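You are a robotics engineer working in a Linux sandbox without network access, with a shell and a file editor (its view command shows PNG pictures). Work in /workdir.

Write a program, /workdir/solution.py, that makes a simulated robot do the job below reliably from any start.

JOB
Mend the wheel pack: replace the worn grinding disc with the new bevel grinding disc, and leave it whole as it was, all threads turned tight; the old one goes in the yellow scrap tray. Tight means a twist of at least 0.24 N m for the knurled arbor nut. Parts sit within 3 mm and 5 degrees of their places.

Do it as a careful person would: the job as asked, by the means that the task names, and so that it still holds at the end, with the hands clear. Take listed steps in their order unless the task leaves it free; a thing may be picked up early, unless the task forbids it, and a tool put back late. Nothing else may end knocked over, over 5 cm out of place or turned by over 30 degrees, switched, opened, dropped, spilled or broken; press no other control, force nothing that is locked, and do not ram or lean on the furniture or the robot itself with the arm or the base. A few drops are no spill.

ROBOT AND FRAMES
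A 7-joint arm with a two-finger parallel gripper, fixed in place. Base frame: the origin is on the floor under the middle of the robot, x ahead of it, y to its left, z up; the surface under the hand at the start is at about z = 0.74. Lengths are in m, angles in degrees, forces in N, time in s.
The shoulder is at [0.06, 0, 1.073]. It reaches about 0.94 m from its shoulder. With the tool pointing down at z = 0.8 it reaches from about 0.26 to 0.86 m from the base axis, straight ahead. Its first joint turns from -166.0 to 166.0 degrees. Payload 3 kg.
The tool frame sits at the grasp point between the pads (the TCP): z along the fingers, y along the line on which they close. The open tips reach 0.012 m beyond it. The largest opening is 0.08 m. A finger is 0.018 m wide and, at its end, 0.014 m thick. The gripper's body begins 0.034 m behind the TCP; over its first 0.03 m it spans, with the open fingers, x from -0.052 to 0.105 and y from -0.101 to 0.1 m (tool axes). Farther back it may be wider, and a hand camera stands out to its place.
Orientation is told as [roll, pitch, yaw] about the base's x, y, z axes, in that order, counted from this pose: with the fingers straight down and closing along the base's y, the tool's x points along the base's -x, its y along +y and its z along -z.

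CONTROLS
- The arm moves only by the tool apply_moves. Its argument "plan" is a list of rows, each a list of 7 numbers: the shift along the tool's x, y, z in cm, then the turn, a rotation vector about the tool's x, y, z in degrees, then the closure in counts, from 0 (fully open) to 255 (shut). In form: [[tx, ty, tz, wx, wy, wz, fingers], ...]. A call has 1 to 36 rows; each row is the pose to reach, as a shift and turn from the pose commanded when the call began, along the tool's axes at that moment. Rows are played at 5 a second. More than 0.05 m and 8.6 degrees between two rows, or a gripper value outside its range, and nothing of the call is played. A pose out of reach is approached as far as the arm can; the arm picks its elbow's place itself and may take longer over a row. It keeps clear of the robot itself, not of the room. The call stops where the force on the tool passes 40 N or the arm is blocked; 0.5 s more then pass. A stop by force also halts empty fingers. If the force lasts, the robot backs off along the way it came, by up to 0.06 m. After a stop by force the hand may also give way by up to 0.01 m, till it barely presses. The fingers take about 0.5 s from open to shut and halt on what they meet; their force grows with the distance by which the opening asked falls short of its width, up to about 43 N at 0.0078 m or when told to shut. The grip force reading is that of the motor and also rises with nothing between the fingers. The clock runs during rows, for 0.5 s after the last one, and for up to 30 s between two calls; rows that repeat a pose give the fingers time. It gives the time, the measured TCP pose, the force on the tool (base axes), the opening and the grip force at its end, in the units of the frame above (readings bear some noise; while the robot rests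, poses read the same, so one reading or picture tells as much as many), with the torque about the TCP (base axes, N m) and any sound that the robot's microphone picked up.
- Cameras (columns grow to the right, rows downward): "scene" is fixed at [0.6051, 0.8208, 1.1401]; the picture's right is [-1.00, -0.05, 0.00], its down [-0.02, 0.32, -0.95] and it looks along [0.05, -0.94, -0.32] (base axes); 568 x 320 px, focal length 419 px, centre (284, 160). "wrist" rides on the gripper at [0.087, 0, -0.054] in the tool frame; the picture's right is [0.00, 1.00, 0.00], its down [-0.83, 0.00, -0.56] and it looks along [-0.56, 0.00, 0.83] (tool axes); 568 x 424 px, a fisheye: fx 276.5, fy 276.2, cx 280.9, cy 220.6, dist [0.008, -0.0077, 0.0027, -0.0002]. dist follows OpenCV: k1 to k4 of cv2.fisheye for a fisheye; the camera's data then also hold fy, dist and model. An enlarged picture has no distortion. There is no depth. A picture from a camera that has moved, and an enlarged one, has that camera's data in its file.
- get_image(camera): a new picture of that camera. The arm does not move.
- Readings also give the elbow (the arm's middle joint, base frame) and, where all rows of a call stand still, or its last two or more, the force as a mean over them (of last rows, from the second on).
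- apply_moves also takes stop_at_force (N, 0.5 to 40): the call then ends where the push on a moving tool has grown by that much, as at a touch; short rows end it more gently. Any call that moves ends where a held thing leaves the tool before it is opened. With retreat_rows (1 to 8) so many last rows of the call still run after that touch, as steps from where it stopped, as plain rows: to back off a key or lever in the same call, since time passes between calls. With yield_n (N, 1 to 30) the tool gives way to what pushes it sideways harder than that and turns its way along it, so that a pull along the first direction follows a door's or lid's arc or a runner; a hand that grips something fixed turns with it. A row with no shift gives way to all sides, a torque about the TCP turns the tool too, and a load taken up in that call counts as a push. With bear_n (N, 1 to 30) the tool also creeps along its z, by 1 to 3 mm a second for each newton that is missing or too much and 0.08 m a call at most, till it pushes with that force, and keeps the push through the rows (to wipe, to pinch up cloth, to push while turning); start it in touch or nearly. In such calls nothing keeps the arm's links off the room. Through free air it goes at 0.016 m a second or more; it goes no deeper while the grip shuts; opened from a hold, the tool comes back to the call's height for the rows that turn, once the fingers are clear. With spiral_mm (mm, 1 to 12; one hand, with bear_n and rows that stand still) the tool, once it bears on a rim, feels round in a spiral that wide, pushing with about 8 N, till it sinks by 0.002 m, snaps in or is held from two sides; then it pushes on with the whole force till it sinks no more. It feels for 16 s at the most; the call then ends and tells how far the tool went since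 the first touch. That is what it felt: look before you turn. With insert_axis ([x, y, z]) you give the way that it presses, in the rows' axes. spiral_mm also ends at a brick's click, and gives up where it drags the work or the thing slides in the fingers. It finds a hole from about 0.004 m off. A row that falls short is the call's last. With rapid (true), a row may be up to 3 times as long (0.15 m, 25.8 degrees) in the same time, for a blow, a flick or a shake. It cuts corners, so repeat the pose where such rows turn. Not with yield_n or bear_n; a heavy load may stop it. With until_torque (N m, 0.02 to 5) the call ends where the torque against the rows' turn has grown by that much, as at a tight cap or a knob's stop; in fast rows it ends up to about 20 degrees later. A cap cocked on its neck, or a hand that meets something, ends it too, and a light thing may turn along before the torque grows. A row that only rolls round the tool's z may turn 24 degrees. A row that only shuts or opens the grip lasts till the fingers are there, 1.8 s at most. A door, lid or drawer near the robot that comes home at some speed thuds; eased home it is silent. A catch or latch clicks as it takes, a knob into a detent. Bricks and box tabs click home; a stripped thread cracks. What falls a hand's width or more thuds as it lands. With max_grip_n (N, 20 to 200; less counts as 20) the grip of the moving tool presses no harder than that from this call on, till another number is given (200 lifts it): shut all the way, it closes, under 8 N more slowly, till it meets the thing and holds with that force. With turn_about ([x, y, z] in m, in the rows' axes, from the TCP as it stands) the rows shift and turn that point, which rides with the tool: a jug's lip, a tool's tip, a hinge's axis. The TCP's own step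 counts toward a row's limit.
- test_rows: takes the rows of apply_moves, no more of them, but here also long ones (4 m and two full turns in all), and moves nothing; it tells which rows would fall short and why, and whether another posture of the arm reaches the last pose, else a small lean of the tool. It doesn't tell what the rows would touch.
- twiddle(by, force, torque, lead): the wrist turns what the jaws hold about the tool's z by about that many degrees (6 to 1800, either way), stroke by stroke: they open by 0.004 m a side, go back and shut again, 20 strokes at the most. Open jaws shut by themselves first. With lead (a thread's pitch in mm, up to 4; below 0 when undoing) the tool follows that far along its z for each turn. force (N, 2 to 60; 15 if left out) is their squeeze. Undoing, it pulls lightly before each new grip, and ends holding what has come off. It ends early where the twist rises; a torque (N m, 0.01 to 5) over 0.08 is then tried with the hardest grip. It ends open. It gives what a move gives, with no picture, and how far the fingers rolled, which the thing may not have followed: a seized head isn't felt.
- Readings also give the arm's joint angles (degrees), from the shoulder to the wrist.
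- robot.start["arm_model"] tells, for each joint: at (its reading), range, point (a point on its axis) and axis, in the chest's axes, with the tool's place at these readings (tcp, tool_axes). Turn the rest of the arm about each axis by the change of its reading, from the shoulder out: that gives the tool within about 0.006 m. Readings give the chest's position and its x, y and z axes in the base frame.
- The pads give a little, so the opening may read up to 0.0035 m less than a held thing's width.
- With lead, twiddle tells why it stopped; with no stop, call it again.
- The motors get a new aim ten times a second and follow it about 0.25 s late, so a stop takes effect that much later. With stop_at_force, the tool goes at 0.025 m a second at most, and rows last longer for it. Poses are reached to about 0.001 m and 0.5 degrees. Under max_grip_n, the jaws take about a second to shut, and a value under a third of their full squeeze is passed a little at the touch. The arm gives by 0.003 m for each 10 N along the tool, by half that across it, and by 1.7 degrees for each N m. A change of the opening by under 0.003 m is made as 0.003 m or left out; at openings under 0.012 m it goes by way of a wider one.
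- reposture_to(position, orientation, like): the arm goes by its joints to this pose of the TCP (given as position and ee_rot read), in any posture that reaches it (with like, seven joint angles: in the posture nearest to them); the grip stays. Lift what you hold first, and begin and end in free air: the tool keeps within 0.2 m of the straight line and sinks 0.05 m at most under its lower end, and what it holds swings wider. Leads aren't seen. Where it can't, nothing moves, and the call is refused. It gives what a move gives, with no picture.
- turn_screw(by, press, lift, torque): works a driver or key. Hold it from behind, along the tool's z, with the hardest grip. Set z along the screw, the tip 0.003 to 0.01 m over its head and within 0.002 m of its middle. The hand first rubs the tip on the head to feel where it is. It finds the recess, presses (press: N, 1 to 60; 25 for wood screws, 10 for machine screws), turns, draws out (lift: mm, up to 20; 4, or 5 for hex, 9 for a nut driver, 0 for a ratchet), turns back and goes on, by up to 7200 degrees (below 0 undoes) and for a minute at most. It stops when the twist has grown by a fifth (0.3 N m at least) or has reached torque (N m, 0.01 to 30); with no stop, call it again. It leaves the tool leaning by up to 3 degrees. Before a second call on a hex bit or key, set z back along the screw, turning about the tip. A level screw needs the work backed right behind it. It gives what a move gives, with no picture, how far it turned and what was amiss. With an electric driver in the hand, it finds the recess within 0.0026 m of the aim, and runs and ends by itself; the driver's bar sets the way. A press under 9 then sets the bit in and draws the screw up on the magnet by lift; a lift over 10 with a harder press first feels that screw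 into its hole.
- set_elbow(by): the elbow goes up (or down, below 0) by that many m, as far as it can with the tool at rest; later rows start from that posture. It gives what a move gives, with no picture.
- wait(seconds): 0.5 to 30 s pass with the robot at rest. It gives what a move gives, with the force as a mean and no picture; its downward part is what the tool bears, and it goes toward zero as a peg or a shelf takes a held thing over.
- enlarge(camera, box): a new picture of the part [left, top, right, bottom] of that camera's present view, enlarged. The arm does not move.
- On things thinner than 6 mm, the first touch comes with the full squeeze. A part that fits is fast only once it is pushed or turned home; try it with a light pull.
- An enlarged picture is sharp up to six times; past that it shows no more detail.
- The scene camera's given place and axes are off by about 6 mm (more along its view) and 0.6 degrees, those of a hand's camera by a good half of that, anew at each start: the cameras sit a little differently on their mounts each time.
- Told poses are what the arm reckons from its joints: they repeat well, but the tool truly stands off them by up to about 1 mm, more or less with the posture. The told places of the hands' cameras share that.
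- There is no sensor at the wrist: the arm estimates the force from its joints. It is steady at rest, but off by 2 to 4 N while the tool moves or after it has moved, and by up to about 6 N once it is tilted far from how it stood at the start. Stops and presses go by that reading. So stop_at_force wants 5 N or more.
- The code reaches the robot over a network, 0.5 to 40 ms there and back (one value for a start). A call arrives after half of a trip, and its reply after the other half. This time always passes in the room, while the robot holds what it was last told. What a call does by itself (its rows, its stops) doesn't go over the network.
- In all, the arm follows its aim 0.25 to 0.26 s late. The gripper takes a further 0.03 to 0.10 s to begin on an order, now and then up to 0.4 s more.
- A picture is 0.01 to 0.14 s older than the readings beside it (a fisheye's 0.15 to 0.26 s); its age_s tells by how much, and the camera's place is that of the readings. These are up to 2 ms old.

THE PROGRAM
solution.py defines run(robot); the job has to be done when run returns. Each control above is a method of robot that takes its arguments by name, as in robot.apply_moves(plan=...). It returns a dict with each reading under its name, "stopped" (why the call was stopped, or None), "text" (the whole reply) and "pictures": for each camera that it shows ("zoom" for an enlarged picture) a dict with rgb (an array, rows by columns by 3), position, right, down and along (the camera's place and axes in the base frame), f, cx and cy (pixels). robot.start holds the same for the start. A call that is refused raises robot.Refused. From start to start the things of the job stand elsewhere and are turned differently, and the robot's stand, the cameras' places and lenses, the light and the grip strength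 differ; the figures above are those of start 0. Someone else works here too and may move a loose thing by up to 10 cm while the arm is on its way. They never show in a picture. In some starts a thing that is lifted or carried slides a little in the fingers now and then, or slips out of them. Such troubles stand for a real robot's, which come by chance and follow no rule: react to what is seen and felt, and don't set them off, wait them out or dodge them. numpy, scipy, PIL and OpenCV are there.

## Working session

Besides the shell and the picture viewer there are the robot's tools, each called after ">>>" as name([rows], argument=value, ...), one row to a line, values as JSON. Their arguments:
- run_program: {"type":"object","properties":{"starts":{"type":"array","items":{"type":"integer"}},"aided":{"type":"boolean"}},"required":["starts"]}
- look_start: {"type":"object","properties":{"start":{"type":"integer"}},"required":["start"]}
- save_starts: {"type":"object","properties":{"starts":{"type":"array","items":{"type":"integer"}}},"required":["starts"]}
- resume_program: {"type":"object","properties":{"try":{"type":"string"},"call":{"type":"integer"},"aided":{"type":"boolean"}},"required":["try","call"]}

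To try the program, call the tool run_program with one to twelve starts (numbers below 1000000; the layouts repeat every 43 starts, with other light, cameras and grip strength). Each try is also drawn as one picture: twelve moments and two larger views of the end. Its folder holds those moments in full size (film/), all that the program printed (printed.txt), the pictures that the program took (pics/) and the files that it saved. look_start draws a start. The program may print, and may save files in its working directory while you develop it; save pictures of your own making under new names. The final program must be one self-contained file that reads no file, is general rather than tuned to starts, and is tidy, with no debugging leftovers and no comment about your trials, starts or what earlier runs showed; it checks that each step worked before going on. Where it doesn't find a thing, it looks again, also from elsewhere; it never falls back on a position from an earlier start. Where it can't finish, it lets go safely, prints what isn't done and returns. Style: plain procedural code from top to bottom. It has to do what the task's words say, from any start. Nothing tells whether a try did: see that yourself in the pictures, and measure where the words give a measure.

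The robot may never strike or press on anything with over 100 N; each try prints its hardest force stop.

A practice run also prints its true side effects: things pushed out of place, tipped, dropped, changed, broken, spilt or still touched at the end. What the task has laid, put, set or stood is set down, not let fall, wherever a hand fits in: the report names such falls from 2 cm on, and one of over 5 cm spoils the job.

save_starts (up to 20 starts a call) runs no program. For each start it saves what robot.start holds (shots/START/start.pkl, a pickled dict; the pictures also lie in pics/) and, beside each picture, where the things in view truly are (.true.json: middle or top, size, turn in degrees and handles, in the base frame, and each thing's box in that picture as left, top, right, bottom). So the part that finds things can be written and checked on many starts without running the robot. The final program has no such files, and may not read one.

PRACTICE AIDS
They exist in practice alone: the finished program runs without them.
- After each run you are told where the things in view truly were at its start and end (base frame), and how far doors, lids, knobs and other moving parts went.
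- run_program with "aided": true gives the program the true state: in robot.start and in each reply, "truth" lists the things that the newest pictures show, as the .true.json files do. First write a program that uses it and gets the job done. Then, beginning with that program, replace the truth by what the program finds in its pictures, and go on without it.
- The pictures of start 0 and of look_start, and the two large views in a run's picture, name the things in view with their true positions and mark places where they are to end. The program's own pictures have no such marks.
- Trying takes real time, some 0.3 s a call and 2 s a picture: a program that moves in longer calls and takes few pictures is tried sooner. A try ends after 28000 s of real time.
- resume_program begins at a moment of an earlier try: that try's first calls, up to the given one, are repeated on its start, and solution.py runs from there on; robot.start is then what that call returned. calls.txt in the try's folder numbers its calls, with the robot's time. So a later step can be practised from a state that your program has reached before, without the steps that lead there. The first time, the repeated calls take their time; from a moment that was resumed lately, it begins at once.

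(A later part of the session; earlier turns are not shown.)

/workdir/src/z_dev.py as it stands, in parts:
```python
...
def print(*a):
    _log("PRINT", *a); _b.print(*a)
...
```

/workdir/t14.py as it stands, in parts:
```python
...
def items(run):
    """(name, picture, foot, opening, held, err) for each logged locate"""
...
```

>>> run_program(starts=[171,181])

```text
start 171: the program ran to its end; ended at 652 s after 319 calls; force stops 0; side effects: none; picture: runs/064_start171/film.png
truly, at the start (base frame, m): grinding arbor middle [0.527, 0.594, 0.822], turned -50.0 degrees; flat grinding disc middle [0.527, 0.594, 0.804], turned -50.0 degrees; red spacer middle [0.527, 0.594, 0.817], turned -50.0 degrees; conical grinding disc middle [0.527, 0.594, 0.834], turned -50.0 degrees; purple spacer middle [0.527, 0.594, 0.853], turned -50.0 degrees; bevel grinding disc middle [0.452, 0.495, 0.747], turned -76.0 degrees; clamp flange middle [0.527, 0.594, 0.882], turned -50.0 degrees; knurled arbor nut middle [0.527, 0.594, 0.896], turned -50.0 degrees; worn grinding disc middle [0.527, 0.594, 0.869], turned -50.0 degrees; yellow scrap tray top [0.322, 0.706, 0.744], turned -60.0 degrees
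truly, at the end (base frame, m): grinding arbor middle [0.526, 0.594, 0.822], turned -53.0 degrees; flat grinding disc middle [0.526, 0.594, 0.804], turned -57.0 degrees; red spacer middle [0.526, 0.594, 0.817], turned -59.0 degrees; conical grinding disc middle [0.526, 0.594, 0.834], turned -60.0 degrees; purple spacer middle [0.526, 0.594, 0.853], turned -62.0 degrees; bevel grinding disc middle [0.527, 0.594, 0.869], turned -88.0 degrees; clamp flange middle [0.527, 0.594, 0.882], turned -66.0 degrees; knurled arbor nut middle [0.526, 0.594, 0.896], turned 65.0 degrees; worn grinding disc middle [0.324, 0.705, 0.751], turned -36.0 degrees; yellow scrap tray top [0.322, 0.706, 0.744], turned -60.0 degrees; scrap tray middle [0.322, 0.706, 0.754], turned -60.0 degrees; blue sealing cap middle [0.652, 0.617, 0.758], turned -55.0 degrees
Setback: the arbor nut slipped out of the fingers.
Setback: the arbor nut slipped out of the fingers.
The nut is tight: 0.55 N m.
The wheel pack is mended.
sim time 651.6 calls 319

start 181: the program ran to its end; ended at 600 s after 274 calls; force stops 0; side effects: none; picture: runs/064_start181/film.png
truly, at the start (base frame, m): grinding arbor middle [0.573, 0.529, 0.822], turned -108.0 degrees; blue spacer middle [0.573, 0.529, 0.792], turned -108.0 degrees; flat grinding disc middle [0.573, 0.529, 0.804], turned -108.0 degrees; red spacer middle [0.573, 0.529, 0.817], turned -108.0 degrees; conical grinding disc middle [0.573, 0.529, 0.834], turned -108.0 degrees; purple spacer middle [0.573, 0.529, 0.853], turned -108.0 degrees; bevel grinding disc middle [0.719, 0.343, 0.755], turned 133.0 degrees; clamp flange middle [0.573, 0.529, 0.882], turned -108.0 degrees; knurled arbor nut middle [0.573, 0.529,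 0.896], turned -108.0 degrees; worn grinding disc middle [0.573, 0.529, 0.869], turned -108.0 degrees; yellow scrap tray top [0.481, 0.704, 0.744], turned -18.0 degrees
truly, at the end (base frame, m): grinding arbor middle [0.573, 0.529, 0.822], turned -108.0 degrees; blue spacer middle [0.573, 0.529, 0.792], turned -111.0 degrees; flat grinding disc middle [0.573, 0.529, 0.804], turned -114.0 degrees; red spacer middle [0.573, 0.529, 0.817], turned -116.0 degrees; conical grinding disc middle [0.573, 0.529, 0.834], turned -118.0 degrees; purple spacer middle [0.573, 0.529, 0.853], turned -119.0 degrees; bevel grinding disc middle [0.573, 0.529, 0.869], turned 137.0 degrees; clamp flange middle [0.573, 0.529, 0.882], turned -116.0 degrees; knurled arbor nut middle [0.573, 0.529, 0.896], turned 9.0 degrees; worn grinding disc middle [0.481, 0.704, 0.751], turned -116.0 degrees; yellow scrap tray top [0.481, 0.704, 0.744], turned -18.0 degrees
The nut is tight: 0.48 N m.
The wheel pack is mended.
sim time 600.4 calls 274
```

```bash
cd /workdir && cat > solution.py <<'E'
def run(robot):
    s = robot.start
    print({k: s[k] for k in ("time_s", "position", "ee_rot", "ft_force", "opening", "stopped")})
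    r = robot.get_image(camera="wrist")
    for t in r["truth"]:
        if "nut" in t["name"] or "arbor" in t["name"]:
            print({k: v for k, v in t.items() if k != "box"})
E
python -c "import solution"
```

```text
(no output)
```

>>> resume_program(try="063_start171", call=197, aided=true)

```text
start 171: the program ran to its end; ended at 393 s after 1 calls; force stops 0; side effects: pack nut is still touched; picture: runs/065_start171/film.png
truly, at the start (base frame, m): grinding arbor middle [0.527, 0.594, 0.822], turned -50.0 degrees; flat grinding disc middle [0.527, 0.594, 0.804], turned -50.0 degrees; red spacer middle [0.527, 0.594, 0.817], turned -50.0 degrees; conical grinding disc middle [0.527, 0.594, 0.834], turned -50.0 degrees; purple spacer middle [0.527, 0.594, 0.853], turned -50.0 degrees; bevel grinding disc middle [0.452, 0.495, 0.747], turned -76.0 degrees; clamp flange middle [0.527, 0.594, 0.882], turned -50.0 degrees; knurled arbor nut middle [0.527, 0.594, 0.896], turned -50.0 degrees; worn grinding disc middle [0.527, 0.594, 0.869], turned -50.0 degrees; yellow scrap tray top [0.322, 0.706, 0.744], turned -60.0 degrees
truly, at the end (base frame, m): grinding arbor middle [0.527, 0.594, 0.822], turned -50.0 degrees; flat grinding disc middle [0.527, 0.594, 0.804], turned -50.0 degrees; red spacer middle [0.527, 0.594, 0.817], turned -50.0 degrees; conical grinding disc middle [0.527, 0.594, 0.834], turned -50.0 degrees; purple spacer middle [0.527, 0.594, 0.853], turned -50.0 degrees; bevel grinding disc middle [0.527, 0.594, 0.869], turned -73.0 degrees; clamp flange middle [0.527, 0.594, 0.882], turned -52.0 degrees; knurled arbor nut middle [0.527, 0.593, 0.912], turned 97.0 degrees; worn grinding disc middle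 [0.324, 0.705, 0.751], turned -35.0 degrees; yellow scrap tray top [0.322, 0.706, 0.744], turned -60.0 degrees; blue sealing cap middle [0.652, 0.617, 0.758], turned -55.0 degrees; leaflet middle [0.662, 0.84, 0.873], turned -45.0 degrees; scrap tray middle [0.322, 0.706, 0.754], turned -60.0 degrees; peg board middle [0.708, 0.406, 0.752], turned -45.0 degrees
{'time_s': 392.9, 'position': [0.5271, 0.5934, 0.9273], 'ee_rot': [0.1, 0.2, -128.2], 'ft_force': [0.0, -0.1, 0.3], 'opening': 0.0322, 'stopped': None}
{'name': 'grinding arbor', 'centre': [0.527, 0.594, 0.822], 'size': [0.124, 0.124, 0.164], 'yaw': -50.0, 'tilt': 0, 'foot_top_z': [0.74, 0.904]}
{'name': 'knurled arbor nut', 'centre': [0.527, 0.593, 0.912], 'size': [0.034, 0.034, 0.017], 'yaw': 97.0, 'tilt': 0, 'foot_top_z': [0.904, 0.921]}
```

>>> resume_program(try="063_start171", call=198, aided=true)

```text
start 171: the program ran to its end; ended at 394 s after 1 calls; force stops 0; side effects: pack nut is still touched; picture: runs/066_start171/film.png
truly, at the start (base frame, m): grinding arbor middle [0.527, 0.594, 0.822], turned -50.0 degrees; flat grinding disc middle [0.527, 0.594, 0.804], turned -50.0 degrees; red spacer middle [0.527, 0.594, 0.817], turned -50.0 degrees; conical grinding disc middle [0.527, 0.594, 0.834], turned -50.0 degrees; purple spacer middle [0.527, 0.594, 0.853], turned -50.0 degrees; bevel grinding disc middle [0.452, 0.495, 0.747], turned -76.0 degrees; clamp flange middle [0.527, 0.594, 0.882], turned -50.0 degrees; knurled arbor nut middle [0.527, 0.594, 0.896], turned -50.0 degrees; worn grinding disc middle [0.527, 0.594, 0.869], turned -50.0 degrees; yellow scrap tray top [0.322, 0.706, 0.744], turned -60.0 degrees
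truly, at the end (base frame, m): grinding arbor middle [0.527, 0.594, 0.822], turned -50.0 degrees; flat grinding disc middle [0.527, 0.594, 0.804], turned -50.0 degrees; red spacer middle [0.527, 0.594, 0.817], turned -50.0 degrees; conical grinding disc middle [0.527, 0.594, 0.834], turned -50.0 degrees; purple spacer middle [0.527, 0.594, 0.853], turned -50.0 degrees; bevel grinding disc middle [0.527, 0.594, 0.869], turned -73.0 degrees; clamp flange middle [0.527, 0.594, 0.882], turned -52.0 degrees; knurled arbor nut middle [0.527, 0.594, 0.907], turned 97.0 degrees; worn grinding disc middle [0.324, 0.705, 0.751], turned -35.0 degrees; yellow scrap tray top [0.322, 0.706, 0.744], turned -60.0 degrees; blue sealing cap middle [0.652, 0.617, 0.758], turned -55.0 degrees; leaflet middle [0.662, 0.84, 0.873], turned -45.0 degrees; scrap tray middle [0.322, 0.706, 0.754], turned -60.0 degrees; peg board middle [0.708, 0.406, 0.752], turned -45.0 degrees
{'time_s': 394.5, 'position': [0.527, 0.5945, 0.9219], 'ee_rot': [-0.1, -0.1, -128.2], 'ft_force': [0.4, 0.1, 1.2], 'opening': 0.0322, 'stopped': "stopped in row 5: the force on the tool changed by as much as was asked; the commanded pose now lies on the row's line, as far along as the tool got"}
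{'name': 'grinding arbor', 'centre': [0.527, 0.594, 0.822], 'size': [0.124, 0.124, 0.164], 'yaw': -50.0, 'tilt': 0, 'foot_top_z': [0.74, 0.904]}
{'name': 'knurled arbor nut', 'centre': [0.527, 0.594, 0.907], 'size': [0.034, 0.034, 0.017], 'yaw': 97.0, 'tilt': 0, 'foot_top_z': [0.898, 0.915]}
```

>>> resume_program(try="063_start171", call=199, aided=true)

```text
start 171: the program ran to its end; ended at 399 s after 1 calls; force stops 0; side effects: pack nut is still touched; picture: runs/067_start171/film.png
truly, at the start (base frame, m): grinding arbor middle [0.527, 0.594, 0.822], turned -50.0 degrees; flat grinding disc middle [0.527, 0.594, 0.804], turned -50.0 degrees; red spacer middle [0.527, 0.594, 0.817], turned -50.0 degrees; conical grinding disc middle [0.527, 0.594, 0.834], turned -50.0 degrees; purple spacer middle [0.527, 0.594, 0.853], turned -50.0 degrees; bevel grinding disc middle [0.452, 0.495, 0.747], turned -76.0 degrees; clamp flange middle [0.527, 0.594, 0.882], turned -50.0 degrees; knurled arbor nut middle [0.527, 0.594, 0.896], turned -50.0 degrees; worn grinding disc middle [0.527, 0.594, 0.869], turned -50.0 degrees; yellow scrap tray top [0.322, 0.706, 0.744], turned -60.0 degrees
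truly, at the end (base frame, m): grinding arbor middle [0.527, 0.594, 0.822], turned -50.0 degrees; flat grinding disc middle [0.527, 0.594, 0.804], turned -50.0 degrees; red spacer middle [0.527, 0.594, 0.817], turned -50.0 degrees; conical grinding disc middle [0.527, 0.594, 0.834], turned -50.0 degrees; purple spacer middle [0.527, 0.594, 0.853], turned -50.0 degrees; bevel grinding disc middle [0.527, 0.594, 0.869], turned -73.0 degrees; clamp flange middle [0.527, 0.594, 0.882], turned -52.0 degrees; knurled arbor nut middle [0.527, 0.594, 0.907], turned 96.0 degrees; worn grinding disc middle [0.324, 0.705, 0.751], turned -35.0 degrees; yellow scrap tray top [0.322, 0.706, 0.744], turned -60.0 degrees; blue sealing cap middle [0.652, 0.617, 0.758], turned -55.0 degrees; leaflet middle [0.662, 0.84, 0.873], turned -45.0 degrees; scrap tray middle [0.322, 0.706, 0.754], turned -60.0 degrees; peg board middle [0.708, 0.406, 0.752], turned -45.0 degrees
{'time_s': 399.1, 'position': [0.5269, 0.5943, 0.9219], 'ee_rot': [-0.1, 0.7, -128.6], 'ft_force': [3.2, 4.7, -1.6], 'opening': 0.0322, 'stopped': 'stopped in row 5: it sank and bears again, or is held from two sides; the commanded pose is now the measured one'}
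{'name': 'grinding arbor', 'centre': [0.527, 0.594, 0.822], 'size': [0.124, 0.124, 0.164], 'yaw': -50.0, 'tilt': 0, 'foot_top_z': [0.74, 0.904]}
{'name': 'knurled arbor nut', 'centre': [0.527, 0.594, 0.907], 'size': [0.034, 0.034, 0.017], 'yaw': 96.0, 'tilt': 0, 'foot_top_z': [0.898, 0.915]}
```

>>> resume_program(try="063_start171", call=202, aided=true)

```text
start 171: the program ran to its end; ended at 442 s after 1 calls; force stops 0; side effects: pack nut is still touched; picture: runs/068_start171/film.png
truly, at the start (base frame, m): grinding arbor middle [0.527, 0.594, 0.822], turned -50.0 degrees; flat grinding disc middle [0.527, 0.594, 0.804], turned -50.0 degrees; red spacer middle [0.527, 0.594, 0.817], turned -50.0 degrees; conical grinding disc middle [0.527, 0.594, 0.834], turned -50.0 degrees; purple spacer middle [0.527, 0.594, 0.853], turned -50.0 degrees; bevel grinding disc middle [0.452, 0.495, 0.747], turned -76.0 degrees; clamp flange middle [0.527, 0.594, 0.882], turned -50.0 degrees; knurled arbor nut middle [0.527, 0.594, 0.896], turned -50.0 degrees; worn grinding disc middle [0.527, 0.594, 0.869], turned -50.0 degrees; yellow scrap tray top [0.322, 0.706, 0.744], turned -60.0 degrees
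truly, at the end (base frame, m): grinding arbor middle [0.527, 0.594, 0.822], turned -51.0 degrees; flat grinding disc middle [0.527, 0.594, 0.804], turned -51.0 degrees; red spacer middle [0.527, 0.594, 0.817], turned -51.0 degrees; conical grinding disc middle [0.527, 0.594, 0.834], turned -51.0 degrees; purple spacer middle [0.527, 0.594, 0.853], turned -51.0 degrees; bevel grinding disc middle [0.527, 0.593, 0.869], turned -73.0 degrees; clamp flange middle [0.527, 0.594, 0.882], turned -52.0 degrees; knurled arbor nut middle [0.527, 0.594, 0.907], turned 97.0 degrees; worn grinding disc middle [0.324, 0.705, 0.751], turned -35.0 degrees; yellow scrap tray top [0.322, 0.706, 0.744], turned -60.0 degrees; blue sealing cap middle [0.652, 0.617, 0.758], turned -55.0 degrees; leaflet middle [0.662, 0.84, 0.873], turned -45.0 degrees; scrap tray middle [0.322, 0.706, 0.754], turned -60.0 degrees; peg board middle [0.708, 0.406, 0.752], turned -45.0 degrees
{'time_s': 441.8, 'position': [0.5268, 0.5939, 0.9219], 'ee_rot': [-0.2, 1.0, -128.0], 'ft_force': [5.9, 6.1, 5.4], 'opening': 0.0322, 'stopped': None}
{'name': 'grinding arbor', 'centre': [0.527, 0.594, 0.822], 'size': [0.124, 0.124, 0.164], 'yaw': -51.0, 'tilt': 0, 'foot_top_z': [0.74, 0.904]}
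{'name': 'knurled arbor nut', 'centre': [0.527, 0.594, 0.907], 'size': [0.034, 0.034, 0.017], 'yaw': 97.0, 'tilt': 0, 'foot_top_z': [0.898, 0.915]}
```

```bash
cd /workdir && awk '$1>=195{printf "%s %s %s| ", $1,$2,($4=="apply_moves"?"mv":$4)}' runs/063_start181/calls.txt; echo; cat tt.py; python tt.py 064; grep -n "twiddle\|over_pack\|STEP" runs/064_start181/log.txt | tail -22 | cut -c1-260
```

```text
195 400.8 mv| 196 402.0 set_elbow| 197 403.1 wait| 198 403.1 enlarge| 199 404.2 wait| 200 404.2 enlarge| 201 405.4 mv| 202 406.1 mv| 203 407.9 mv| 204 410.1 mv| 205 440.7 twiddle| 206 445.6 mv| 207 446.6 mv| 208 477.7 twiddle| 209 482.7 mv| 210 514.0 twiddle| 211 519.0 mv| 212 551.0 twiddle| 213 551.7 mv| 214 552.6 mv| 215 557.6 mv| 216 559.1 set_elbow| 217 560.1 wait| 218 560.1 enlarge| 219 560.9 mv| 220 562.3 mv| 221 563.3 wait| 222 563.4 enlarge| 223 564.1 mv| 224 565.1 mv| 225 567.0 mv| 226 567.8 mv| 227 568.5 mv| 228 569.3 mv| 229 570.0 mv| 230 570.8 mv| 231 572.2 mv| 232 573.0 mv| 233 573.7 mv| 234 574.5 mv| 235 575.2 mv| 236 576.0 mv| 237 576.7 mv| 238 577.5 mv| 239 578.2 mv| 240 579.0 mv| 241 579.7 mv| 242 580.5 mv| 243 581.2 mv| 244 581.9 mv| 245 582.7 mv| 246 583.4 mv| 247 584.2 mv| 248 584.9 mv| 249 585.7 mv| 250 586.4 mv| 251 587.2 mv| 252 587.9 mv| 253 588.7 mv| 254 589.4 mv| 255 590.2 mv| 256 590.9 mv| 257 591.8 mv| 258 592.5 mv| 259 593.2 mv| 260 594.0 mv| 261 594.7 mv| 262 595.5 mv| 263 596.2 mv| 264 597.0 mv| 265 597.7 mv| 266 598.5 mv| 267 599.2 mv| 268 600.0 mv| 269 600.7 mv| 270 601.5 mv| 271 602.2 mv| 272 603.0 mv| 273 603.7 mv| 274 604.5 mv| 275 605.2 mv| 276 606.0 mv| 277 606.7 mv| 278 607.4 mv| 279 608.2 mv| 280 608.9 mv| 281 609.7 mv| 282 610.4 mv| 283 611.2 mv| 284 611.9 mv| 285 612.7 mv| 286 613.4 mv| 287 614.2 mv| 288 614.9 mv| 289 615.7 mv|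 290 616.4 mv| 291 617.2 mv| 292 617.9 mv| 293 618.7 mv| 294 619.4 mv| 295 620.1 mv| 296 620.9 mv| 297 621.6 mv| 298 622.4 mv| 299 623.1 mv| 300 623.9 mv| 301 624.6 mv| 302 625.4 mv| 303 626.1 mv| 304 626.9 mv| 305 627.6 mv| 306 628.4 mv| 307 629.1 mv| 308 629.9 mv| 309 630.6 mv| 310 631.4 mv| 311 632.1 mv| 312 633.1 mv| 313 634.2 mv| 314 635.0 mv| 315 635.7 mv| 316 640.6 mv| 317 641.4 mv| 318 642.4 wait| 319 642.5 enlarge| 320 643.3 mv| 321 645.2 mv| 322 646.0 mv| 323 646.7 mv| 324 647.5 mv| 325 648.2 mv| 326 649.0 mv| 327 649.9 mv| 328 650.6 mv| 329 651.4 mv| 330 652.1 mv| 331 652.9 mv| 332 653.6 mv| 333 654.4 mv| 334 655.1 mv| 335 655.9 mv| 336 656.6 mv| 337 657.4 mv| 338 658.1 mv| 339 658.9 mv| 340 659.6 mv| 341 660.4 mv| 342 661.1 mv| 343 661.9 mv| 344 662.6 mv| 345 663.3 mv| 346 664.1 mv| 347 664.8 mv| 348 665.6 mv| 349 666.3 mv| 350 667.1 mv| 351 667.8 mv| 352 668.6 mv| 353 669.3 mv| 354 670.1 mv| 355 670.8 mv| 356 671.6 mv| 357 672.3 mv| 358 673.0 mv| 359 673.8 mv| 360 674.5 mv| 361 675.3 mv| 362 676.0 mv| 363 676.8 mv| 364 677.5 mv| 365 678.3 mv| 366 679.0 mv| 367 679.8 mv| 368 680.5 mv| 369 681.3 mv| 370 682.0 mv| 371 682.8 mv| 372 683.5 mv| 373 684.3 mv| 374 685.0 mv| 375 686.1 mv| 376 687.1 mv| 377 688.1 wait| 378 688.2 enlarge| 379 689.8 mv| 380 690.8 wait| 381 690.8 get_image| 382 692.0 mv| 383 693.0 wait| 384 693.0 get_image| 385 694.2 wait| 386 694.3 enlarge| 387 696.6 mv| 
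import re,sys,glob
for run in sorted(glob.glob(f'runs/{sys.argv[1]}*')):
    L=open(run+'/log.txt').read()
    if 'STEP tighten' not in L: continue
    tw=[l for l in L.split('\n') if 'twiddle' in l][-1]
    T=L[L.index('STEP tighten'):].split('STEP check')[0]
    r=re.findall(r'mv1 g(\d+) +\[.*?\] \[.*?, .*?, (.*?)\] F .*? Tz (\S+) o (\S+)',T)
    s='';p=None
    for g,y,t,o in r:
        if (g=='255')!=p: s+=' |'+y+': '; p=g=='255'
        s+='%d '%round(100*float(t))
    print(run[9:],s,re.findall(r'tight: (\S+)',T),tw.split()[-12:][0:3])
start171  |-172.9: 11 19 21 10 18 16 14 12  |151.9: 11 20 19 24 13 15 20 18 12 9 14 29 22 20 27 38 45 38 45 35 37 59 69  |107.6: 12  ['0.55'] ['0.0515', 'j', '[47,']
start181  |-179.1: 15 6 10 16 8 3 1  |146.0: 1 7 7 15 19 18 21 22 22 22 14 18 21 25 19 29 24 28 22 21 23 11 6 9 37 37 23 48 30 31 68 39 54 56  |79.8: 7  ['0.48'] ['0.0515', 'j', '[41,']
100:STEP take_off ['worn disc'] call 83
106:  > over_pack ([0.573, 0.5292, 0.8621], [0.5731, 0.5292, 0.74], [-0.6, 1.1, 0.0]) 0.1s
132:STEP mount ['new disc'] call 109
133:STEP pick_up ['new disc'] call 109
161:  > over_pack ([0.5733, 0.5297, 0.8436], [0.5731, 0.5295, 0.74], [-0.6, 1.1, 0.0]) 0.1s
173:  > over_pack ([0.5728, 0.5293, 0.8628], [0.5732, 0.5297, 0.74], [-0.6, 1.1, 0.0]) 0.1s
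174:STEP mount ['clamp flange'] call 141
175:STEP pick_up ['clamp flange'] call 141
201:  > over_pack ([0.5729, 0.5293, 0.8626], [0.5732, 0.5296, 0.74], [-0.6, 1.2, 0.0]) 0.1s
214:  > over_pack ([0.5731, 0.5294, 0.8757], [0.573, 0.5292, 0.74], [-0.6, 1.1, 0.0]) 0.1s
215:STEP screw_on [] call 172
216:STEP pick_up ['arbor nut'] call 172
244:  > over_pack ([0.5728, 0.5286, 0.8754], [0.5731, 0.5289, 0.74], [-0.6, 1.2, 0.0]) 0.1s
253:    202 t433 twiddle {'by': 521, 'force': 20, 'lead': 1.75, 'torque': 0.2} [0.5735, 0.5288, 0.9113] [0.2, 0.6, 4.9] F [-0.7, 1.2, -0.7] o 0.0517 j [48, 44, -3, 77, 3, 60, 39] e0.01 521.0 None
256:    205 t470 twiddle {'by': 521, 'force': 20, 'lead': 1.75, 'torque': 0.2} [0.5725, 0.5283, 0.9093] [0.6, 0.2, 19.4] F [-0.7, 0.2, 0.5] o 0.0518 j [42, 44, 5, 78, -3, 58, 28] e-0.01 521.0 None
258:    207 t506 twiddle {'by': 521, 'force': 20, 'lead': 1.75, 'torque': 0.2} [0.5748, 0.529, 0.9061] [0.3, 0.2, 20.1] F [0.6, 1.5, 0.1] o 0.0509 j [41, 44, 7, 77, -5, 59, 28] e-0.01 521.0 None
260:    209 t542 twiddle {'by': 521, 'force': 20, 'lead': 1.75, 'torque': 0.2} [0.5732, 0.5289, 0.9036] [0.0, 0.4, 19.5] F [-0.7, -1.2, -0.4] o 0.0515 j [41, 44, 7, 77, -6, 59, 29] e-0.02 521.0 None
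267:  > over_pack ([0.5733, 0.5292, 0.8882], [0.5731, 0.5292, 0.74], [-0.6, 1.3, 0.0]) 0.1s
268:STEP tighten [] call 215
273:  > over_pack ([0.5733, 0.529, 0.8885], [0.5729, 0.5291, 0.74], [-0.6, 1.3, 0.0]) 0.1s
318:STEP check_result [] call 262
322:  > over_pack ([0.5726, 0.5289, 0.8883], [0.5727, 0.529, 0.74], [-0.6, 1.3, 0.0]) 0.1s
```

```bash
cd /workdir && cat > solution.py <<'E'
def run(robot):
    s = robot.start
    print({k: s[k] for k in ("time_s", "position", "ee_rot", "ft_force", "ft_torque", "opening", "stopped")})
    for i in range(10):
        r = robot.get_image(camera="scene")
        print([(t["name"].split()[0], t["yaw"]) for t in r["truth"] if t["name"].split()[0] in ("grinding", "purple", "conical", "clamp", "knurled")])
        out = []
        for j in range(5):
            r = robot.apply_moves(plan=[[0, 0, 0, 0, 0, 2, 255]])
            out.append(r["ft_torque"][2])
        print(out, r["ee_rot"], r["ft_force"], r["opening"])
E
python -c "import solution"
```

```text
(no output)
```

>>> resume_program(try="063_start181", call=327, aided=true)

```text
start 181: the program ran to its end; ended at 688 s after 60 calls; force stops 0; side effects: pack nut is still touched; picture: runs/069_start181/film.png
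truly, at the start (base frame, m): grinding arbor middle [0.573, 0.529, 0.822], turned -108.0 degrees; blue spacer middle [0.573, 0.529, 0.792], turned -108.0 degrees; flat grinding disc middle [0.573, 0.529, 0.804], turned -108.0 degrees; red spacer middle [0.573, 0.529, 0.817], turned -108.0 degrees; conical grinding disc middle [0.573, 0.529, 0.834], turned -108.0 degrees; purple spacer middle [0.573, 0.529, 0.853], turned -108.0 degrees; bevel grinding disc middle [0.719, 0.343, 0.755], turned 133.0 degrees; clamp flange middle [0.573, 0.529, 0.882], turned -108.0 degrees; knurled arbor nut middle [0.573, 0.529, 0.896], turned -108.0 degrees; worn grinding disc middle [0.573, 0.529, 0.869], turned -108.0 degrees; yellow scrap tray top [0.481, 0.704, 0.744], turned -18.0 degrees
truly, at the end (base frame, m): grinding arbor middle [0.573, 0.529, 0.822], turned -108.0 degrees; blue spacer middle [0.573, 0.529, 0.792], turned -120.0 degrees; flat grinding disc middle [0.573, 0.529, 0.804], turned -127.0 degrees; red spacer middle [0.573, 0.529, 0.817], turned -131.0 degrees; conical grinding disc middle [0.573, 0.529, 0.834], turned -136.0 degrees; purple spacer middle [0.573, 0.529, 0.853], turned -140.0 degrees; bevel grinding disc middle [0.573, 0.529, 0.869], turned 114.0 degrees; clamp flange middle [0.573, 0.529, 0.882], turned -147.0 degrees; knurled arbor nut middle [0.573, 0.529, 0.896], turned -19.0 degrees; worn grinding disc middle [0.481, 0.703, 0.751], turned -116.0 degrees; yellow scrap tray top [0.481, 0.704, 0.744], turned -18.0 degrees; blue sealing cap middle [0.758, 0.581, 0.758], turned -55.0 degrees; scrap tray middle [0.481, 0.704, 0.754], turned -18.0 degrees; leaflet middle [0.855, 0.725, 0.873], turned -43.0 degrees; peg board middle [0.762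, 0.28, 0.752], turned -53.0 degrees
{'time_s': 649.9, 'position': [0.573, 0.5286, 0.9026], 'ee_rot': [0.0, 0.2, 145.9], 'ft_force': [-2.5, -0.6, 2.7], 'ft_torque': [-0.08, 0.15, 0.13], 'opening': 0.0336, 'stopped': None}
[('grinding', -108.0), ('conical', -128.0), ('purple', -131.0), ('clamp', -136.0), ('knurled', -7.0)]
[0.5, 0.46, 0.38, 0.25, 0.22] [0.0, 0.2, 136.4] [0.3, 1.2, -0.2] 0.0334
[('grinding', -108.0), ('conical', -128.0), ('purple', -132.0), ('clamp', -137.0), ('knurled', -8.0)]
[0.15, 0.12, -0.03, -0.09, 0.4] [0.0, 0.0, 126.7] [-3.8, -0.9, -0.3] 0.0326
[('grinding', -108.0), ('conical', -128.0), ('purple', -132.0), ('clamp', -137.0), ('knurled', -8.0)]
[0.42, 0.56, 0.45, 0.32, 0.36] [0.0, 0.0, 116.7] [-1.0, 0.6, -1.2] 0.0333
[('grinding', -108.0), ('conical', -130.0), ('purple', -134.0), ('clamp', -140.0), ('knurled', -11.0)]
[0.39, 0.36, 0.46, 0.41, 0.38] [0.0, -0.1, 106.5] [0.9, 1.5, 0.5] 0.0336
[('grinding', -108.0), ('conical', -131.0), ('purple', -135.0), ('clamp', -141.0), ('knurled', -12.0)]
[0.33, 0.2, 0.2, 0.08, 0.14] [0.0, -0.1, 96.0] [-3.3, 0.1, 0.2] 0.033
[('grinding', -108.0), ('conical', -131.0), ('purple', -135.0), ('clamp', -141.0), ('knurled', -12.0)]
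[0.07, 0.6, 0.68, 0.57, 0.67] [0.0, -0.2, 87.1] [-1.6, -0.1, 1.0] 0.033
[('grinding', -108.0), ('conical', -132.0), ('purple', -136.0), ('clamp', -143.0), ('knurled', -14.0)]
[0.47, 0.43, 0.3, 0.51, 0.41] [0.0, -0.2, 76.6] [-2.1, -0.4, 0.9] 0.0336
[('grinding', -108.0), ('conical', -134.0), ('purple', -138.0), ('clamp', -144.0), ('knurled', -16.0)]
[0.34, 0.27, 0.27, 0.19, 0.06] [0.0, -0.1, 66.0] [-0.6, 2.2, -0.5] 0.0334
[('grinding', -108.0), ('conical', -134.0), ('purple', -138.0), ('clamp', -145.0), ('knurled', -16.0)]
[0.03, 0.12, 0.04, 0.33, 0.51] [0.0, -0.1, 56.8] [0.4, 0.5, 0.3] 0.0326
[('grinding', -108.0), ('conical', -134.0), ('purple', -138.0), ('clamp', -145.0), ('knurled', -17.0)]
[0.56, 0.64, 0.5, 0.47, 0.57] [0.0, -0.2, 46.7] [-0.8, 1.2, -0.8] 0.0334
```

>>> resume_program(try="063_start181", call=271, aided=true)

```text
start 181: the program ran to its end; ended at 640 s after 60 calls; force stops 0; side effects: pack nut is still touched; picture: runs/070_start181/film.png
truly, at the start (base frame, m): grinding arbor middle [0.573, 0.529, 0.822], turned -108.0 degrees; blue spacer middle [0.573, 0.529, 0.792], turned -108.0 degrees; flat grinding disc middle [0.573, 0.529, 0.804], turned -108.0 degrees; red spacer middle [0.573, 0.529, 0.817], turned -108.0 degrees; conical grinding disc middle [0.573, 0.529, 0.834], turned -108.0 degrees; purple spacer middle [0.573, 0.529, 0.853], turned -108.0 degrees; bevel grinding disc middle [0.719, 0.343, 0.755], turned 133.0 degrees; clamp flange middle [0.573, 0.529, 0.882], turned -108.0 degrees; knurled arbor nut middle [0.573, 0.529, 0.896], turned -108.0 degrees; worn grinding disc middle [0.573, 0.529, 0.869], turned -108.0 degrees; yellow scrap tray top [0.481, 0.704, 0.744], turned -18.0 degrees
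truly, at the end (base frame, m): grinding arbor middle [0.573, 0.528, 0.822], turned -109.0 degrees; blue spacer middle [0.573, 0.528, 0.792], turned -117.0 degrees; flat grinding disc middle [0.573, 0.528, 0.804], turned -122.0 degrees; red spacer middle [0.573, 0.528, 0.817], turned -126.0 degrees; conical grinding disc middle [0.573, 0.528, 0.834], turned -130.0 degrees; purple spacer middle [0.573, 0.528, 0.853], turned -134.0 degrees; bevel grinding disc middle [0.573, 0.528, 0.869], turned 121.0 degrees; clamp flange middle [0.573, 0.529, 0.882], turned -139.0 degrees; knurled arbor nut middle [0.573, 0.528, 0.896], turned -10.0 degrees; worn grinding disc middle [0.481, 0.703, 0.751], turned -116.0 degrees; yellow scrap tray top [0.481, 0.704, 0.744], turned -18.0 degrees; blue sealing cap middle [0.758, 0.581, 0.758], turned -55.0 degrees; scrap tray middle [0.481, 0.704, 0.754], turned -18.0 degrees; leaflet middle [0.855, 0.725, 0.873], turned -43.0 degrees; peg board middle [0.762, 0.28, 0.752], turned -53.0 degrees
{'time_s': 602.2, 'position': [0.5728, 0.5288, 0.9019], 'ee_rot': [0.0, -0.2, 66.4], 'ft_force': [0.3, 1.7, -0.7], 'ft_torque': [0.0, 0.2, 0.48], 'opening': 0.0336, 'stopped': None}
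[('grinding', -108.0), ('conical', -120.0), ('purple', -122.0), ('clamp', -126.0), ('knurled', 5.0)]
[0.35, 0.33, 0.3, 0.21, 0.09] [0.0, -0.1, 56.1] [-1.1, 1.7, 0.4] 0.0334
[('grinding', -108.0), ('conical', -121.0), ('purple', -123.0), ('clamp', -127.0), ('knurled', 4.0)]
[0.1, 0.07, 0.0, 0.29, 0.37] [0.0, -0.1, 46.5] [3.1, -0.4, 0.0] 0.0326
[('grinding', -108.0), ('conical', -122.0), ('purple', -124.0), ('clamp', -128.0), ('knurled', 2.0)]
[0.47, 0.32, 0.32, 0.44, 0.4] [0.0, -0.1, 36.5] [0.5, 0.4, -0.1] 0.0334
[('grinding', -108.0), ('conical', -124.0), ('purple', -126.0), ('clamp', -131.0), ('knurled', -1.0)]
[0.47, 0.47, 0.35, 0.45, 0.32] [0.0, -0.1, 26.4] [-1.2, 1.2, 0.2] 0.0336
[('grinding', -109.0), ('conical', -125.0), ('purple', -128.0), ('clamp', -132.0), ('knurled', -2.0)]
[0.25, 0.36, 0.31, 0.27, 0.2] [0.0, 0.2, 15.8] [-2.5, 0.4, 0.0] 0.033
[('grinding', -109.0), ('conical', -125.0), ('purple', -128.0), ('clamp', -132.0), ('knurled', -3.0)]
[0.12, 0.53, 0.57, 0.51, 0.59] [0.0, 0.3, 6.6] [-0.9, 1.1, -0.6] 0.033
[('grinding', -109.0), ('conical', -126.0), ('purple', -129.0), ('clamp', -134.0), ('knurled', -5.0)]
[0.5, 0.43, 0.31, 0.33, 0.32] [0.0, 0.2, -3.7] [-2.2, -0.7, 1.3] 0.0336
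[('grinding', -109.0), ('conical', -128.0), ('purple', -131.0), ('clamp', -136.0), ('knurled', -7.0)]
[0.33, 0.33, 0.33, 0.23, 0.26] [0.0, 0.1, -13.9] [1.2, 1.8, -1.5] 0.0334
[('grinding', -109.0), ('conical', -128.0), ('purple', -131.0), ('clamp', -137.0), ('knurled', -8.0)]
[0.13, 0.13, 0.1, 0.23, 0.54] [0.0, 0.1, -23.3] [-0.1, 1.1, 0.7] 0.0326
[('grinding', -109.0), ('conical', -128.0), ('purple', -132.0), ('clamp', -137.0), ('knurled', -8.0)]
[0.53, 0.47, 0.55, 0.39, 0.39] [0.0, 0.1, -33.5] [0.8, 0.1, 0.5] 0.0334
```

```bash
cd /workdir && awk '$1>=195{printf "%s %s %s| ", $1,$2,($4=="apply_moves"?"mv":$4)}' runs/062_start170/calls.txt; echo; cat > solution.py <<'E'
def run(robot):
    s = robot.start
    print({k: s[k] for k in ("time_s", "position", "ee_rot", "ft_force", "ft_torque", "opening", "stopped")})
    out = []
    for i in range(45):
        r = robot.get_image(camera="scene")
        y = {t["name"].split()[0] + t["name"].split()[-1]: t["yaw"] for t in r["truth"]}
        a = y.get("grindingarbor", 0)
        out.append("%d n%d c%d a%d T%.2f" % (r["ee_rot"][2], y.get("knurlednut", 999) - a, y.get("conicaldisc", 999) - a, a, r["ft_torque"][2]))
        robot.apply_moves(plan=[[0, 0, 0, 0, 0, 2, 255]])
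    print(" | ".join(out))
E
python -c "import solution"
```

```text
195 398.6 mv| 196 400.1 mv| 197 402.2 mv| 198 432.7 twiddle| 199 437.6 mv| 200 438.6 mv| 201 469.8 twiddle| 202 474.9 mv| 203 505.8 twiddle| 204 510.7 mv| 205 542.1 twiddle| 206 542.8 mv| 207 543.8 mv| 208 548.7 mv| 209 549.7 wait| 210 549.8 enlarge| 211 550.5 mv| 212 552.1 mv| 213 553.2 wait| 214 553.2 enlarge| 215 554.0 mv| 216 554.7 mv| 217 556.5 mv| 218 557.3 mv| 219 558.1 mv| 220 558.8 mv| 221 559.5 mv| 222 560.3 mv| 223 561.7 mv| 224 562.5 mv| 225 563.2 mv| 226 563.9 mv| 227 564.7 mv| 228 565.4 mv| 229 566.1 mv| 230 566.9 mv| 231 567.6 mv| 232 568.4 mv| 233 569.1 mv| 234 569.8 mv| 235 570.6 mv| 236 571.3 mv| 237 572.2 mv| 238 573.4 mv| 239 575.9 mv| 240 577.0 wait| 241 577.0 enlarge| 242 578.9 mv| 243 579.9 wait| 244 580.0 get_image| 245 581.1 mv| 246 582.2 wait| 247 582.2 get_image| 248 583.4 wait| 249 583.5 enlarge| 250 584.5 mv| 251 585.5 wait| 252 585.5 get_image| 253 586.6 wait| 254 586.7 enlarge| 255 589.8 mv| 
```

>>> resume_program(try="062_start170", call=223, aided=true)

```text
start 170: the program crashed; ended at 562 s after 1 calls; force stops 0; side effects: pack nut is still touched; picture: runs/071_start170/film.png
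truly, at the start (base frame, m): grinding arbor middle [0.59, 0.566, 0.822], turned -27.0 degrees; flat grinding disc middle [0.59, 0.566, 0.804], turned -27.0 degrees; red spacer middle [0.59, 0.566, 0.817], turned -27.0 degrees; conical grinding disc middle [0.59, 0.566, 0.834], turned -27.0 degrees; purple spacer middle [0.59, 0.566, 0.853], turned -27.0 degrees; bevel grinding disc middle [0.754, 0.288, 0.752], turned 68.0 degrees; clamp flange middle [0.59, 0.566, 0.882], turned -27.0 degrees; knurled arbor nut middle [0.59, 0.566, 0.896], turned -27.0 degrees; worn grinding disc middle [0.59, 0.566, 0.869], turned -27.0 degrees; yellow scrap tray top [0.455, 0.797, 0.744], turned -24.0 degrees
truly, at the end (base frame, m): grinding arbor middle [0.59, 0.566, 0.822], turned -27.0 degrees; flat grinding disc middle [0.59, 0.566, 0.804], turned -27.0 degrees; red spacer middle [0.59, 0.566, 0.817], turned -27.0 degrees; conical grinding disc middle [0.59, 0.566, 0.834], turned -27.0 degrees; bevel grinding disc middle [0.59, 0.566, 0.869], turned 92.0 degrees; clamp flange middle [0.589, 0.566, 0.882], turned -24.0 degrees; knurled arbor nut middle [0.59, 0.566, 0.896], turned 136.0 degrees; worn grinding disc middle [0.443, 0.777, 0.751], turned -11.0 degrees; yellow scrap tray top [0.455, 0.797, 0.744], turned -24.0 degrees; blue sealing cap middle [0.758, 0.652, 0.758], turned -55.0 degrees; scrap tray middle [0.455, 0.797, 0.754], turned -24.0 degrees; leaflet middle [0.821, 0.784, 0.873], turned -42.0 degrees; peg board middle [0.8, 0.37, 0.752], turned -35.0 degrees
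{'time_s': 561.7, 'position': [0.5901, 0.5658, 0.9028], 'ee_rot': [0.2, 0.0, 146.9], 'ft_force': [-0.9, -1.9, 1.9], 'ft_torque': [-0.37, 0.21, 0.17], 'opening': 0.0329, 'stopped': None}
Traceback (most recent call last):
  File "solution.py", line 9, in run
    out.append("%d n%d c%d a%d T%.2f" % (r["ee_rot"][2], y.get("knurlednut", 999) - a, y.get("conicaldisc", 999) - a, a, r["ft_torque"][2]))
                                         ~^^^^^^^^^^
KeyError: 'ee_rot'
```

>>> resume_program(try="062_start170", call=236, aided=true)

```text
start 170: the program crashed; ended at 571 s after 1 calls; force stops 0; side effects: pack nut is still touched; picture: runs/072_start170/film.png
truly, at the start (base frame, m): grinding arbor middle [0.59, 0.566, 0.822], turned -27.0 degrees; flat grinding disc middle [0.59, 0.566, 0.804], turned -27.0 degrees; red spacer middle [0.59, 0.566, 0.817], turned -27.0 degrees; conical grinding disc middle [0.59, 0.566, 0.834], turned -27.0 degrees; purple spacer middle [0.59, 0.566, 0.853], turned -27.0 degrees; bevel grinding disc middle [0.754, 0.288, 0.752], turned 68.0 degrees; clamp flange middle [0.59, 0.566, 0.882], turned -27.0 degrees; knurled arbor nut middle [0.59, 0.566, 0.896], turned -27.0 degrees; worn grinding disc middle [0.59, 0.566, 0.869], turned -27.0 degrees; yellow scrap tray top [0.455, 0.797, 0.744], turned -24.0 degrees
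truly, at the end (base frame, m): grinding arbor middle [0.59, 0.566, 0.822], turned -27.0 degrees; flat grinding disc middle [0.59, 0.566, 0.804], turned -29.0 degrees; red spacer middle [0.59, 0.566, 0.817], turned -30.0 degrees; conical grinding disc middle [0.59, 0.566, 0.834], turned -30.0 degrees; bevel grinding disc middle [0.59, 0.566, 0.869], turned 88.0 degrees; clamp flange middle [0.589, 0.566, 0.882], turned -30.0 degrees; knurled arbor nut middle [0.59, 0.566, 0.896], turned 109.0 degrees; worn grinding disc middle [0.443, 0.777, 0.751], turned -11.0 degrees; yellow scrap tray top [0.455, 0.797, 0.744], turned -24.0 degrees; blue sealing cap middle [0.758, 0.652, 0.758], turned -55.0 degrees; scrap tray middle [0.455, 0.797, 0.754], turned -24.0 degrees; leaflet middle [0.821, 0.784, 0.873], turned -42.0 degrees; peg board middle [0.8, 0.37, 0.752], turned -35.0 degrees
{'time_s': 571.3, 'position': [0.5901, 0.5659, 0.9027], 'ee_rot': [0.0, 0.1, 121.1], 'ft_force': [2.3, 2.0, 0.2], 'ft_torque': [-0.27, 0.46, 0.56], 'opening': 0.0329, 'stopped': None}
Traceback (most recent call last):
  File "solution.py", line 9, in run
    out.append("%d n%d c%d a%d T%.2f" % (r["ee_rot"][2], y.get("knurlednut", 999) - a, y.get("conicaldisc", 999) - a, a, r["ft_torque"][2]))
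                                         ~^^^^^^^^^^
KeyError: 'ee_rot'
```

```bash
cd /workdir && cat > solution.py <<'E'
def run(robot):
    r = robot.start
    out = []
    for i in range(40):
        p = robot.get_image(camera="scene")
        y = {t["name"].split()[0] + t["name"].split()[-1]: t["yaw"] for t in p["truth"]}
        a = y.get("grindingarbor", 0)
        out.append("%d n%d c%d a%d T%.2f" % (r["ee_rot"][2], y.get("knurlednut", 999) - a, y.get("conicaldisc", 999) - a, a, r["ft_torque"][2]))
        r = robot.apply_moves(plan=[[0, 0, 0, 0, 0, 2, 255]])
    print(" | ".join(out))
E
python -c "import solution"
```

```text
(no output)
```

>>> resume_program(try="062_start170", call=223, aided=true)

```text
start 170: the program ran to its end; ended at 593 s after 80 calls; force stops 0; side effects: pack nut is still touched; picture: runs/073_start170/film.png
truly, at the start (base frame, m): grinding arbor middle [0.59, 0.566, 0.822], turned -27.0 degrees; flat grinding disc middle [0.59, 0.566, 0.804], turned -27.0 degrees; red spacer middle [0.59, 0.566, 0.817], turned -27.0 degrees; conical grinding disc middle [0.59, 0.566, 0.834], turned -27.0 degrees; purple spacer middle [0.59, 0.566, 0.853], turned -27.0 degrees; bevel grinding disc middle [0.754, 0.288, 0.752], turned 68.0 degrees; clamp flange middle [0.59, 0.566, 0.882], turned -27.0 degrees; knurled arbor nut middle [0.59, 0.566, 0.896], turned -27.0 degrees; worn grinding disc middle [0.59, 0.566, 0.869], turned -27.0 degrees; yellow scrap tray top [0.455, 0.797, 0.744], turned -24.0 degrees
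truly, at the end (base frame, m): grinding arbor middle [0.59, 0.566, 0.822], turned -27.0 degrees; flat grinding disc middle [0.59, 0.566, 0.804], turned -35.0 degrees; red spacer middle [0.59, 0.566, 0.817], turned -37.0 degrees; conical grinding disc middle [0.59, 0.566, 0.834], turned -40.0 degrees; bevel grinding disc middle [0.59, 0.566, 0.869], turned 75.0 degrees; clamp flange middle [0.589, 0.566, 0.882], turned -43.0 degrees; knurled arbor nut middle [0.59, 0.566, 0.896], turned 82.0 degrees; worn grinding disc middle [0.443, 0.777, 0.751], turned -11.0 degrees; yellow scrap tray top [0.455, 0.797, 0.744], turned -24.0 degrees; blue sealing cap middle [0.758, 0.652, 0.758], turned -55.0 degrees; scrap tray middle [0.455, 0.797, 0.754], turned -24.0 degrees; leaflet middle [0.821, 0.784, 0.873], turned -42.0 degrees; peg board middle [0.8, 0.37, 0.752], turned -35.0 degrees
146 n163 c0 a-27 T0.17 | 145 n161 c0 a-27 T0.25 | 143 n159 c0 a-27 T0.17 | 140 n157 c0 a-27 T0.23 | 138 n155 c-1 a-27 T0.21 | 136 n153 c-1 a-27 T0.31 | 134 n150 c-1 a-27 T0.31 | 132 n148 c-1 a-27 T0.31 | 131 n146 c-2 a-27 T0.20 | 129 n144 c-2 a-27 T0.37 | 127 n142 c-2 a-27 T0.29 | 125 n140 c-3 a-27 T0.27 | 123 n138 c-3 a-27 T0.34 | 121 n136 c-3 a-27 T0.35 | 119 n134 c-4 a-27 T0.58 | 117 n132 c-4 a-27 T0.51 | 115 n130 c-5 a-27 T0.46 | 113 n129 c-5 a-27 T0.60 | 111 n126 c-6 a-27 T0.52 | 109 n125 c-6 a-27 T0.35 | 107 n123 c-7 a-27 T0.20 | 105 n121 c-7 a-27 T0.20 | 103 n119 c-8 a-27 T0.47 | 101 n117 c-8 a-27 T0.74 | 99 n116 c-9 a-27 T0.68 | 97 n115 c-10 a-27 T0.95 | 95 n114 c-10 a-27 T0.62 | 93 n113 c-11 a-27 T0.60 | 91 n112 c-11 a-27 T0.57 | 89 n112 c-11 a-27 T0.33 | 87 n111 c-12 a-27 T0.54 | 85 n111 c-12 a-27 T0.23 | 83 n110 c-12 a-27 T0.36 | 81 n110 c-12 a-27 T0.41 | 79 n110 c-12 a-27 T0.22 |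 77 n110 c-13 a-27 T0.21 | 75 n110 c-13 a-27 T0.32 | 73 n110 c-13 a-27 T0.18 | 70 n110 c-13 a-27 T-0.08 | 68 n110 c-13 a-27 T-0.05
```

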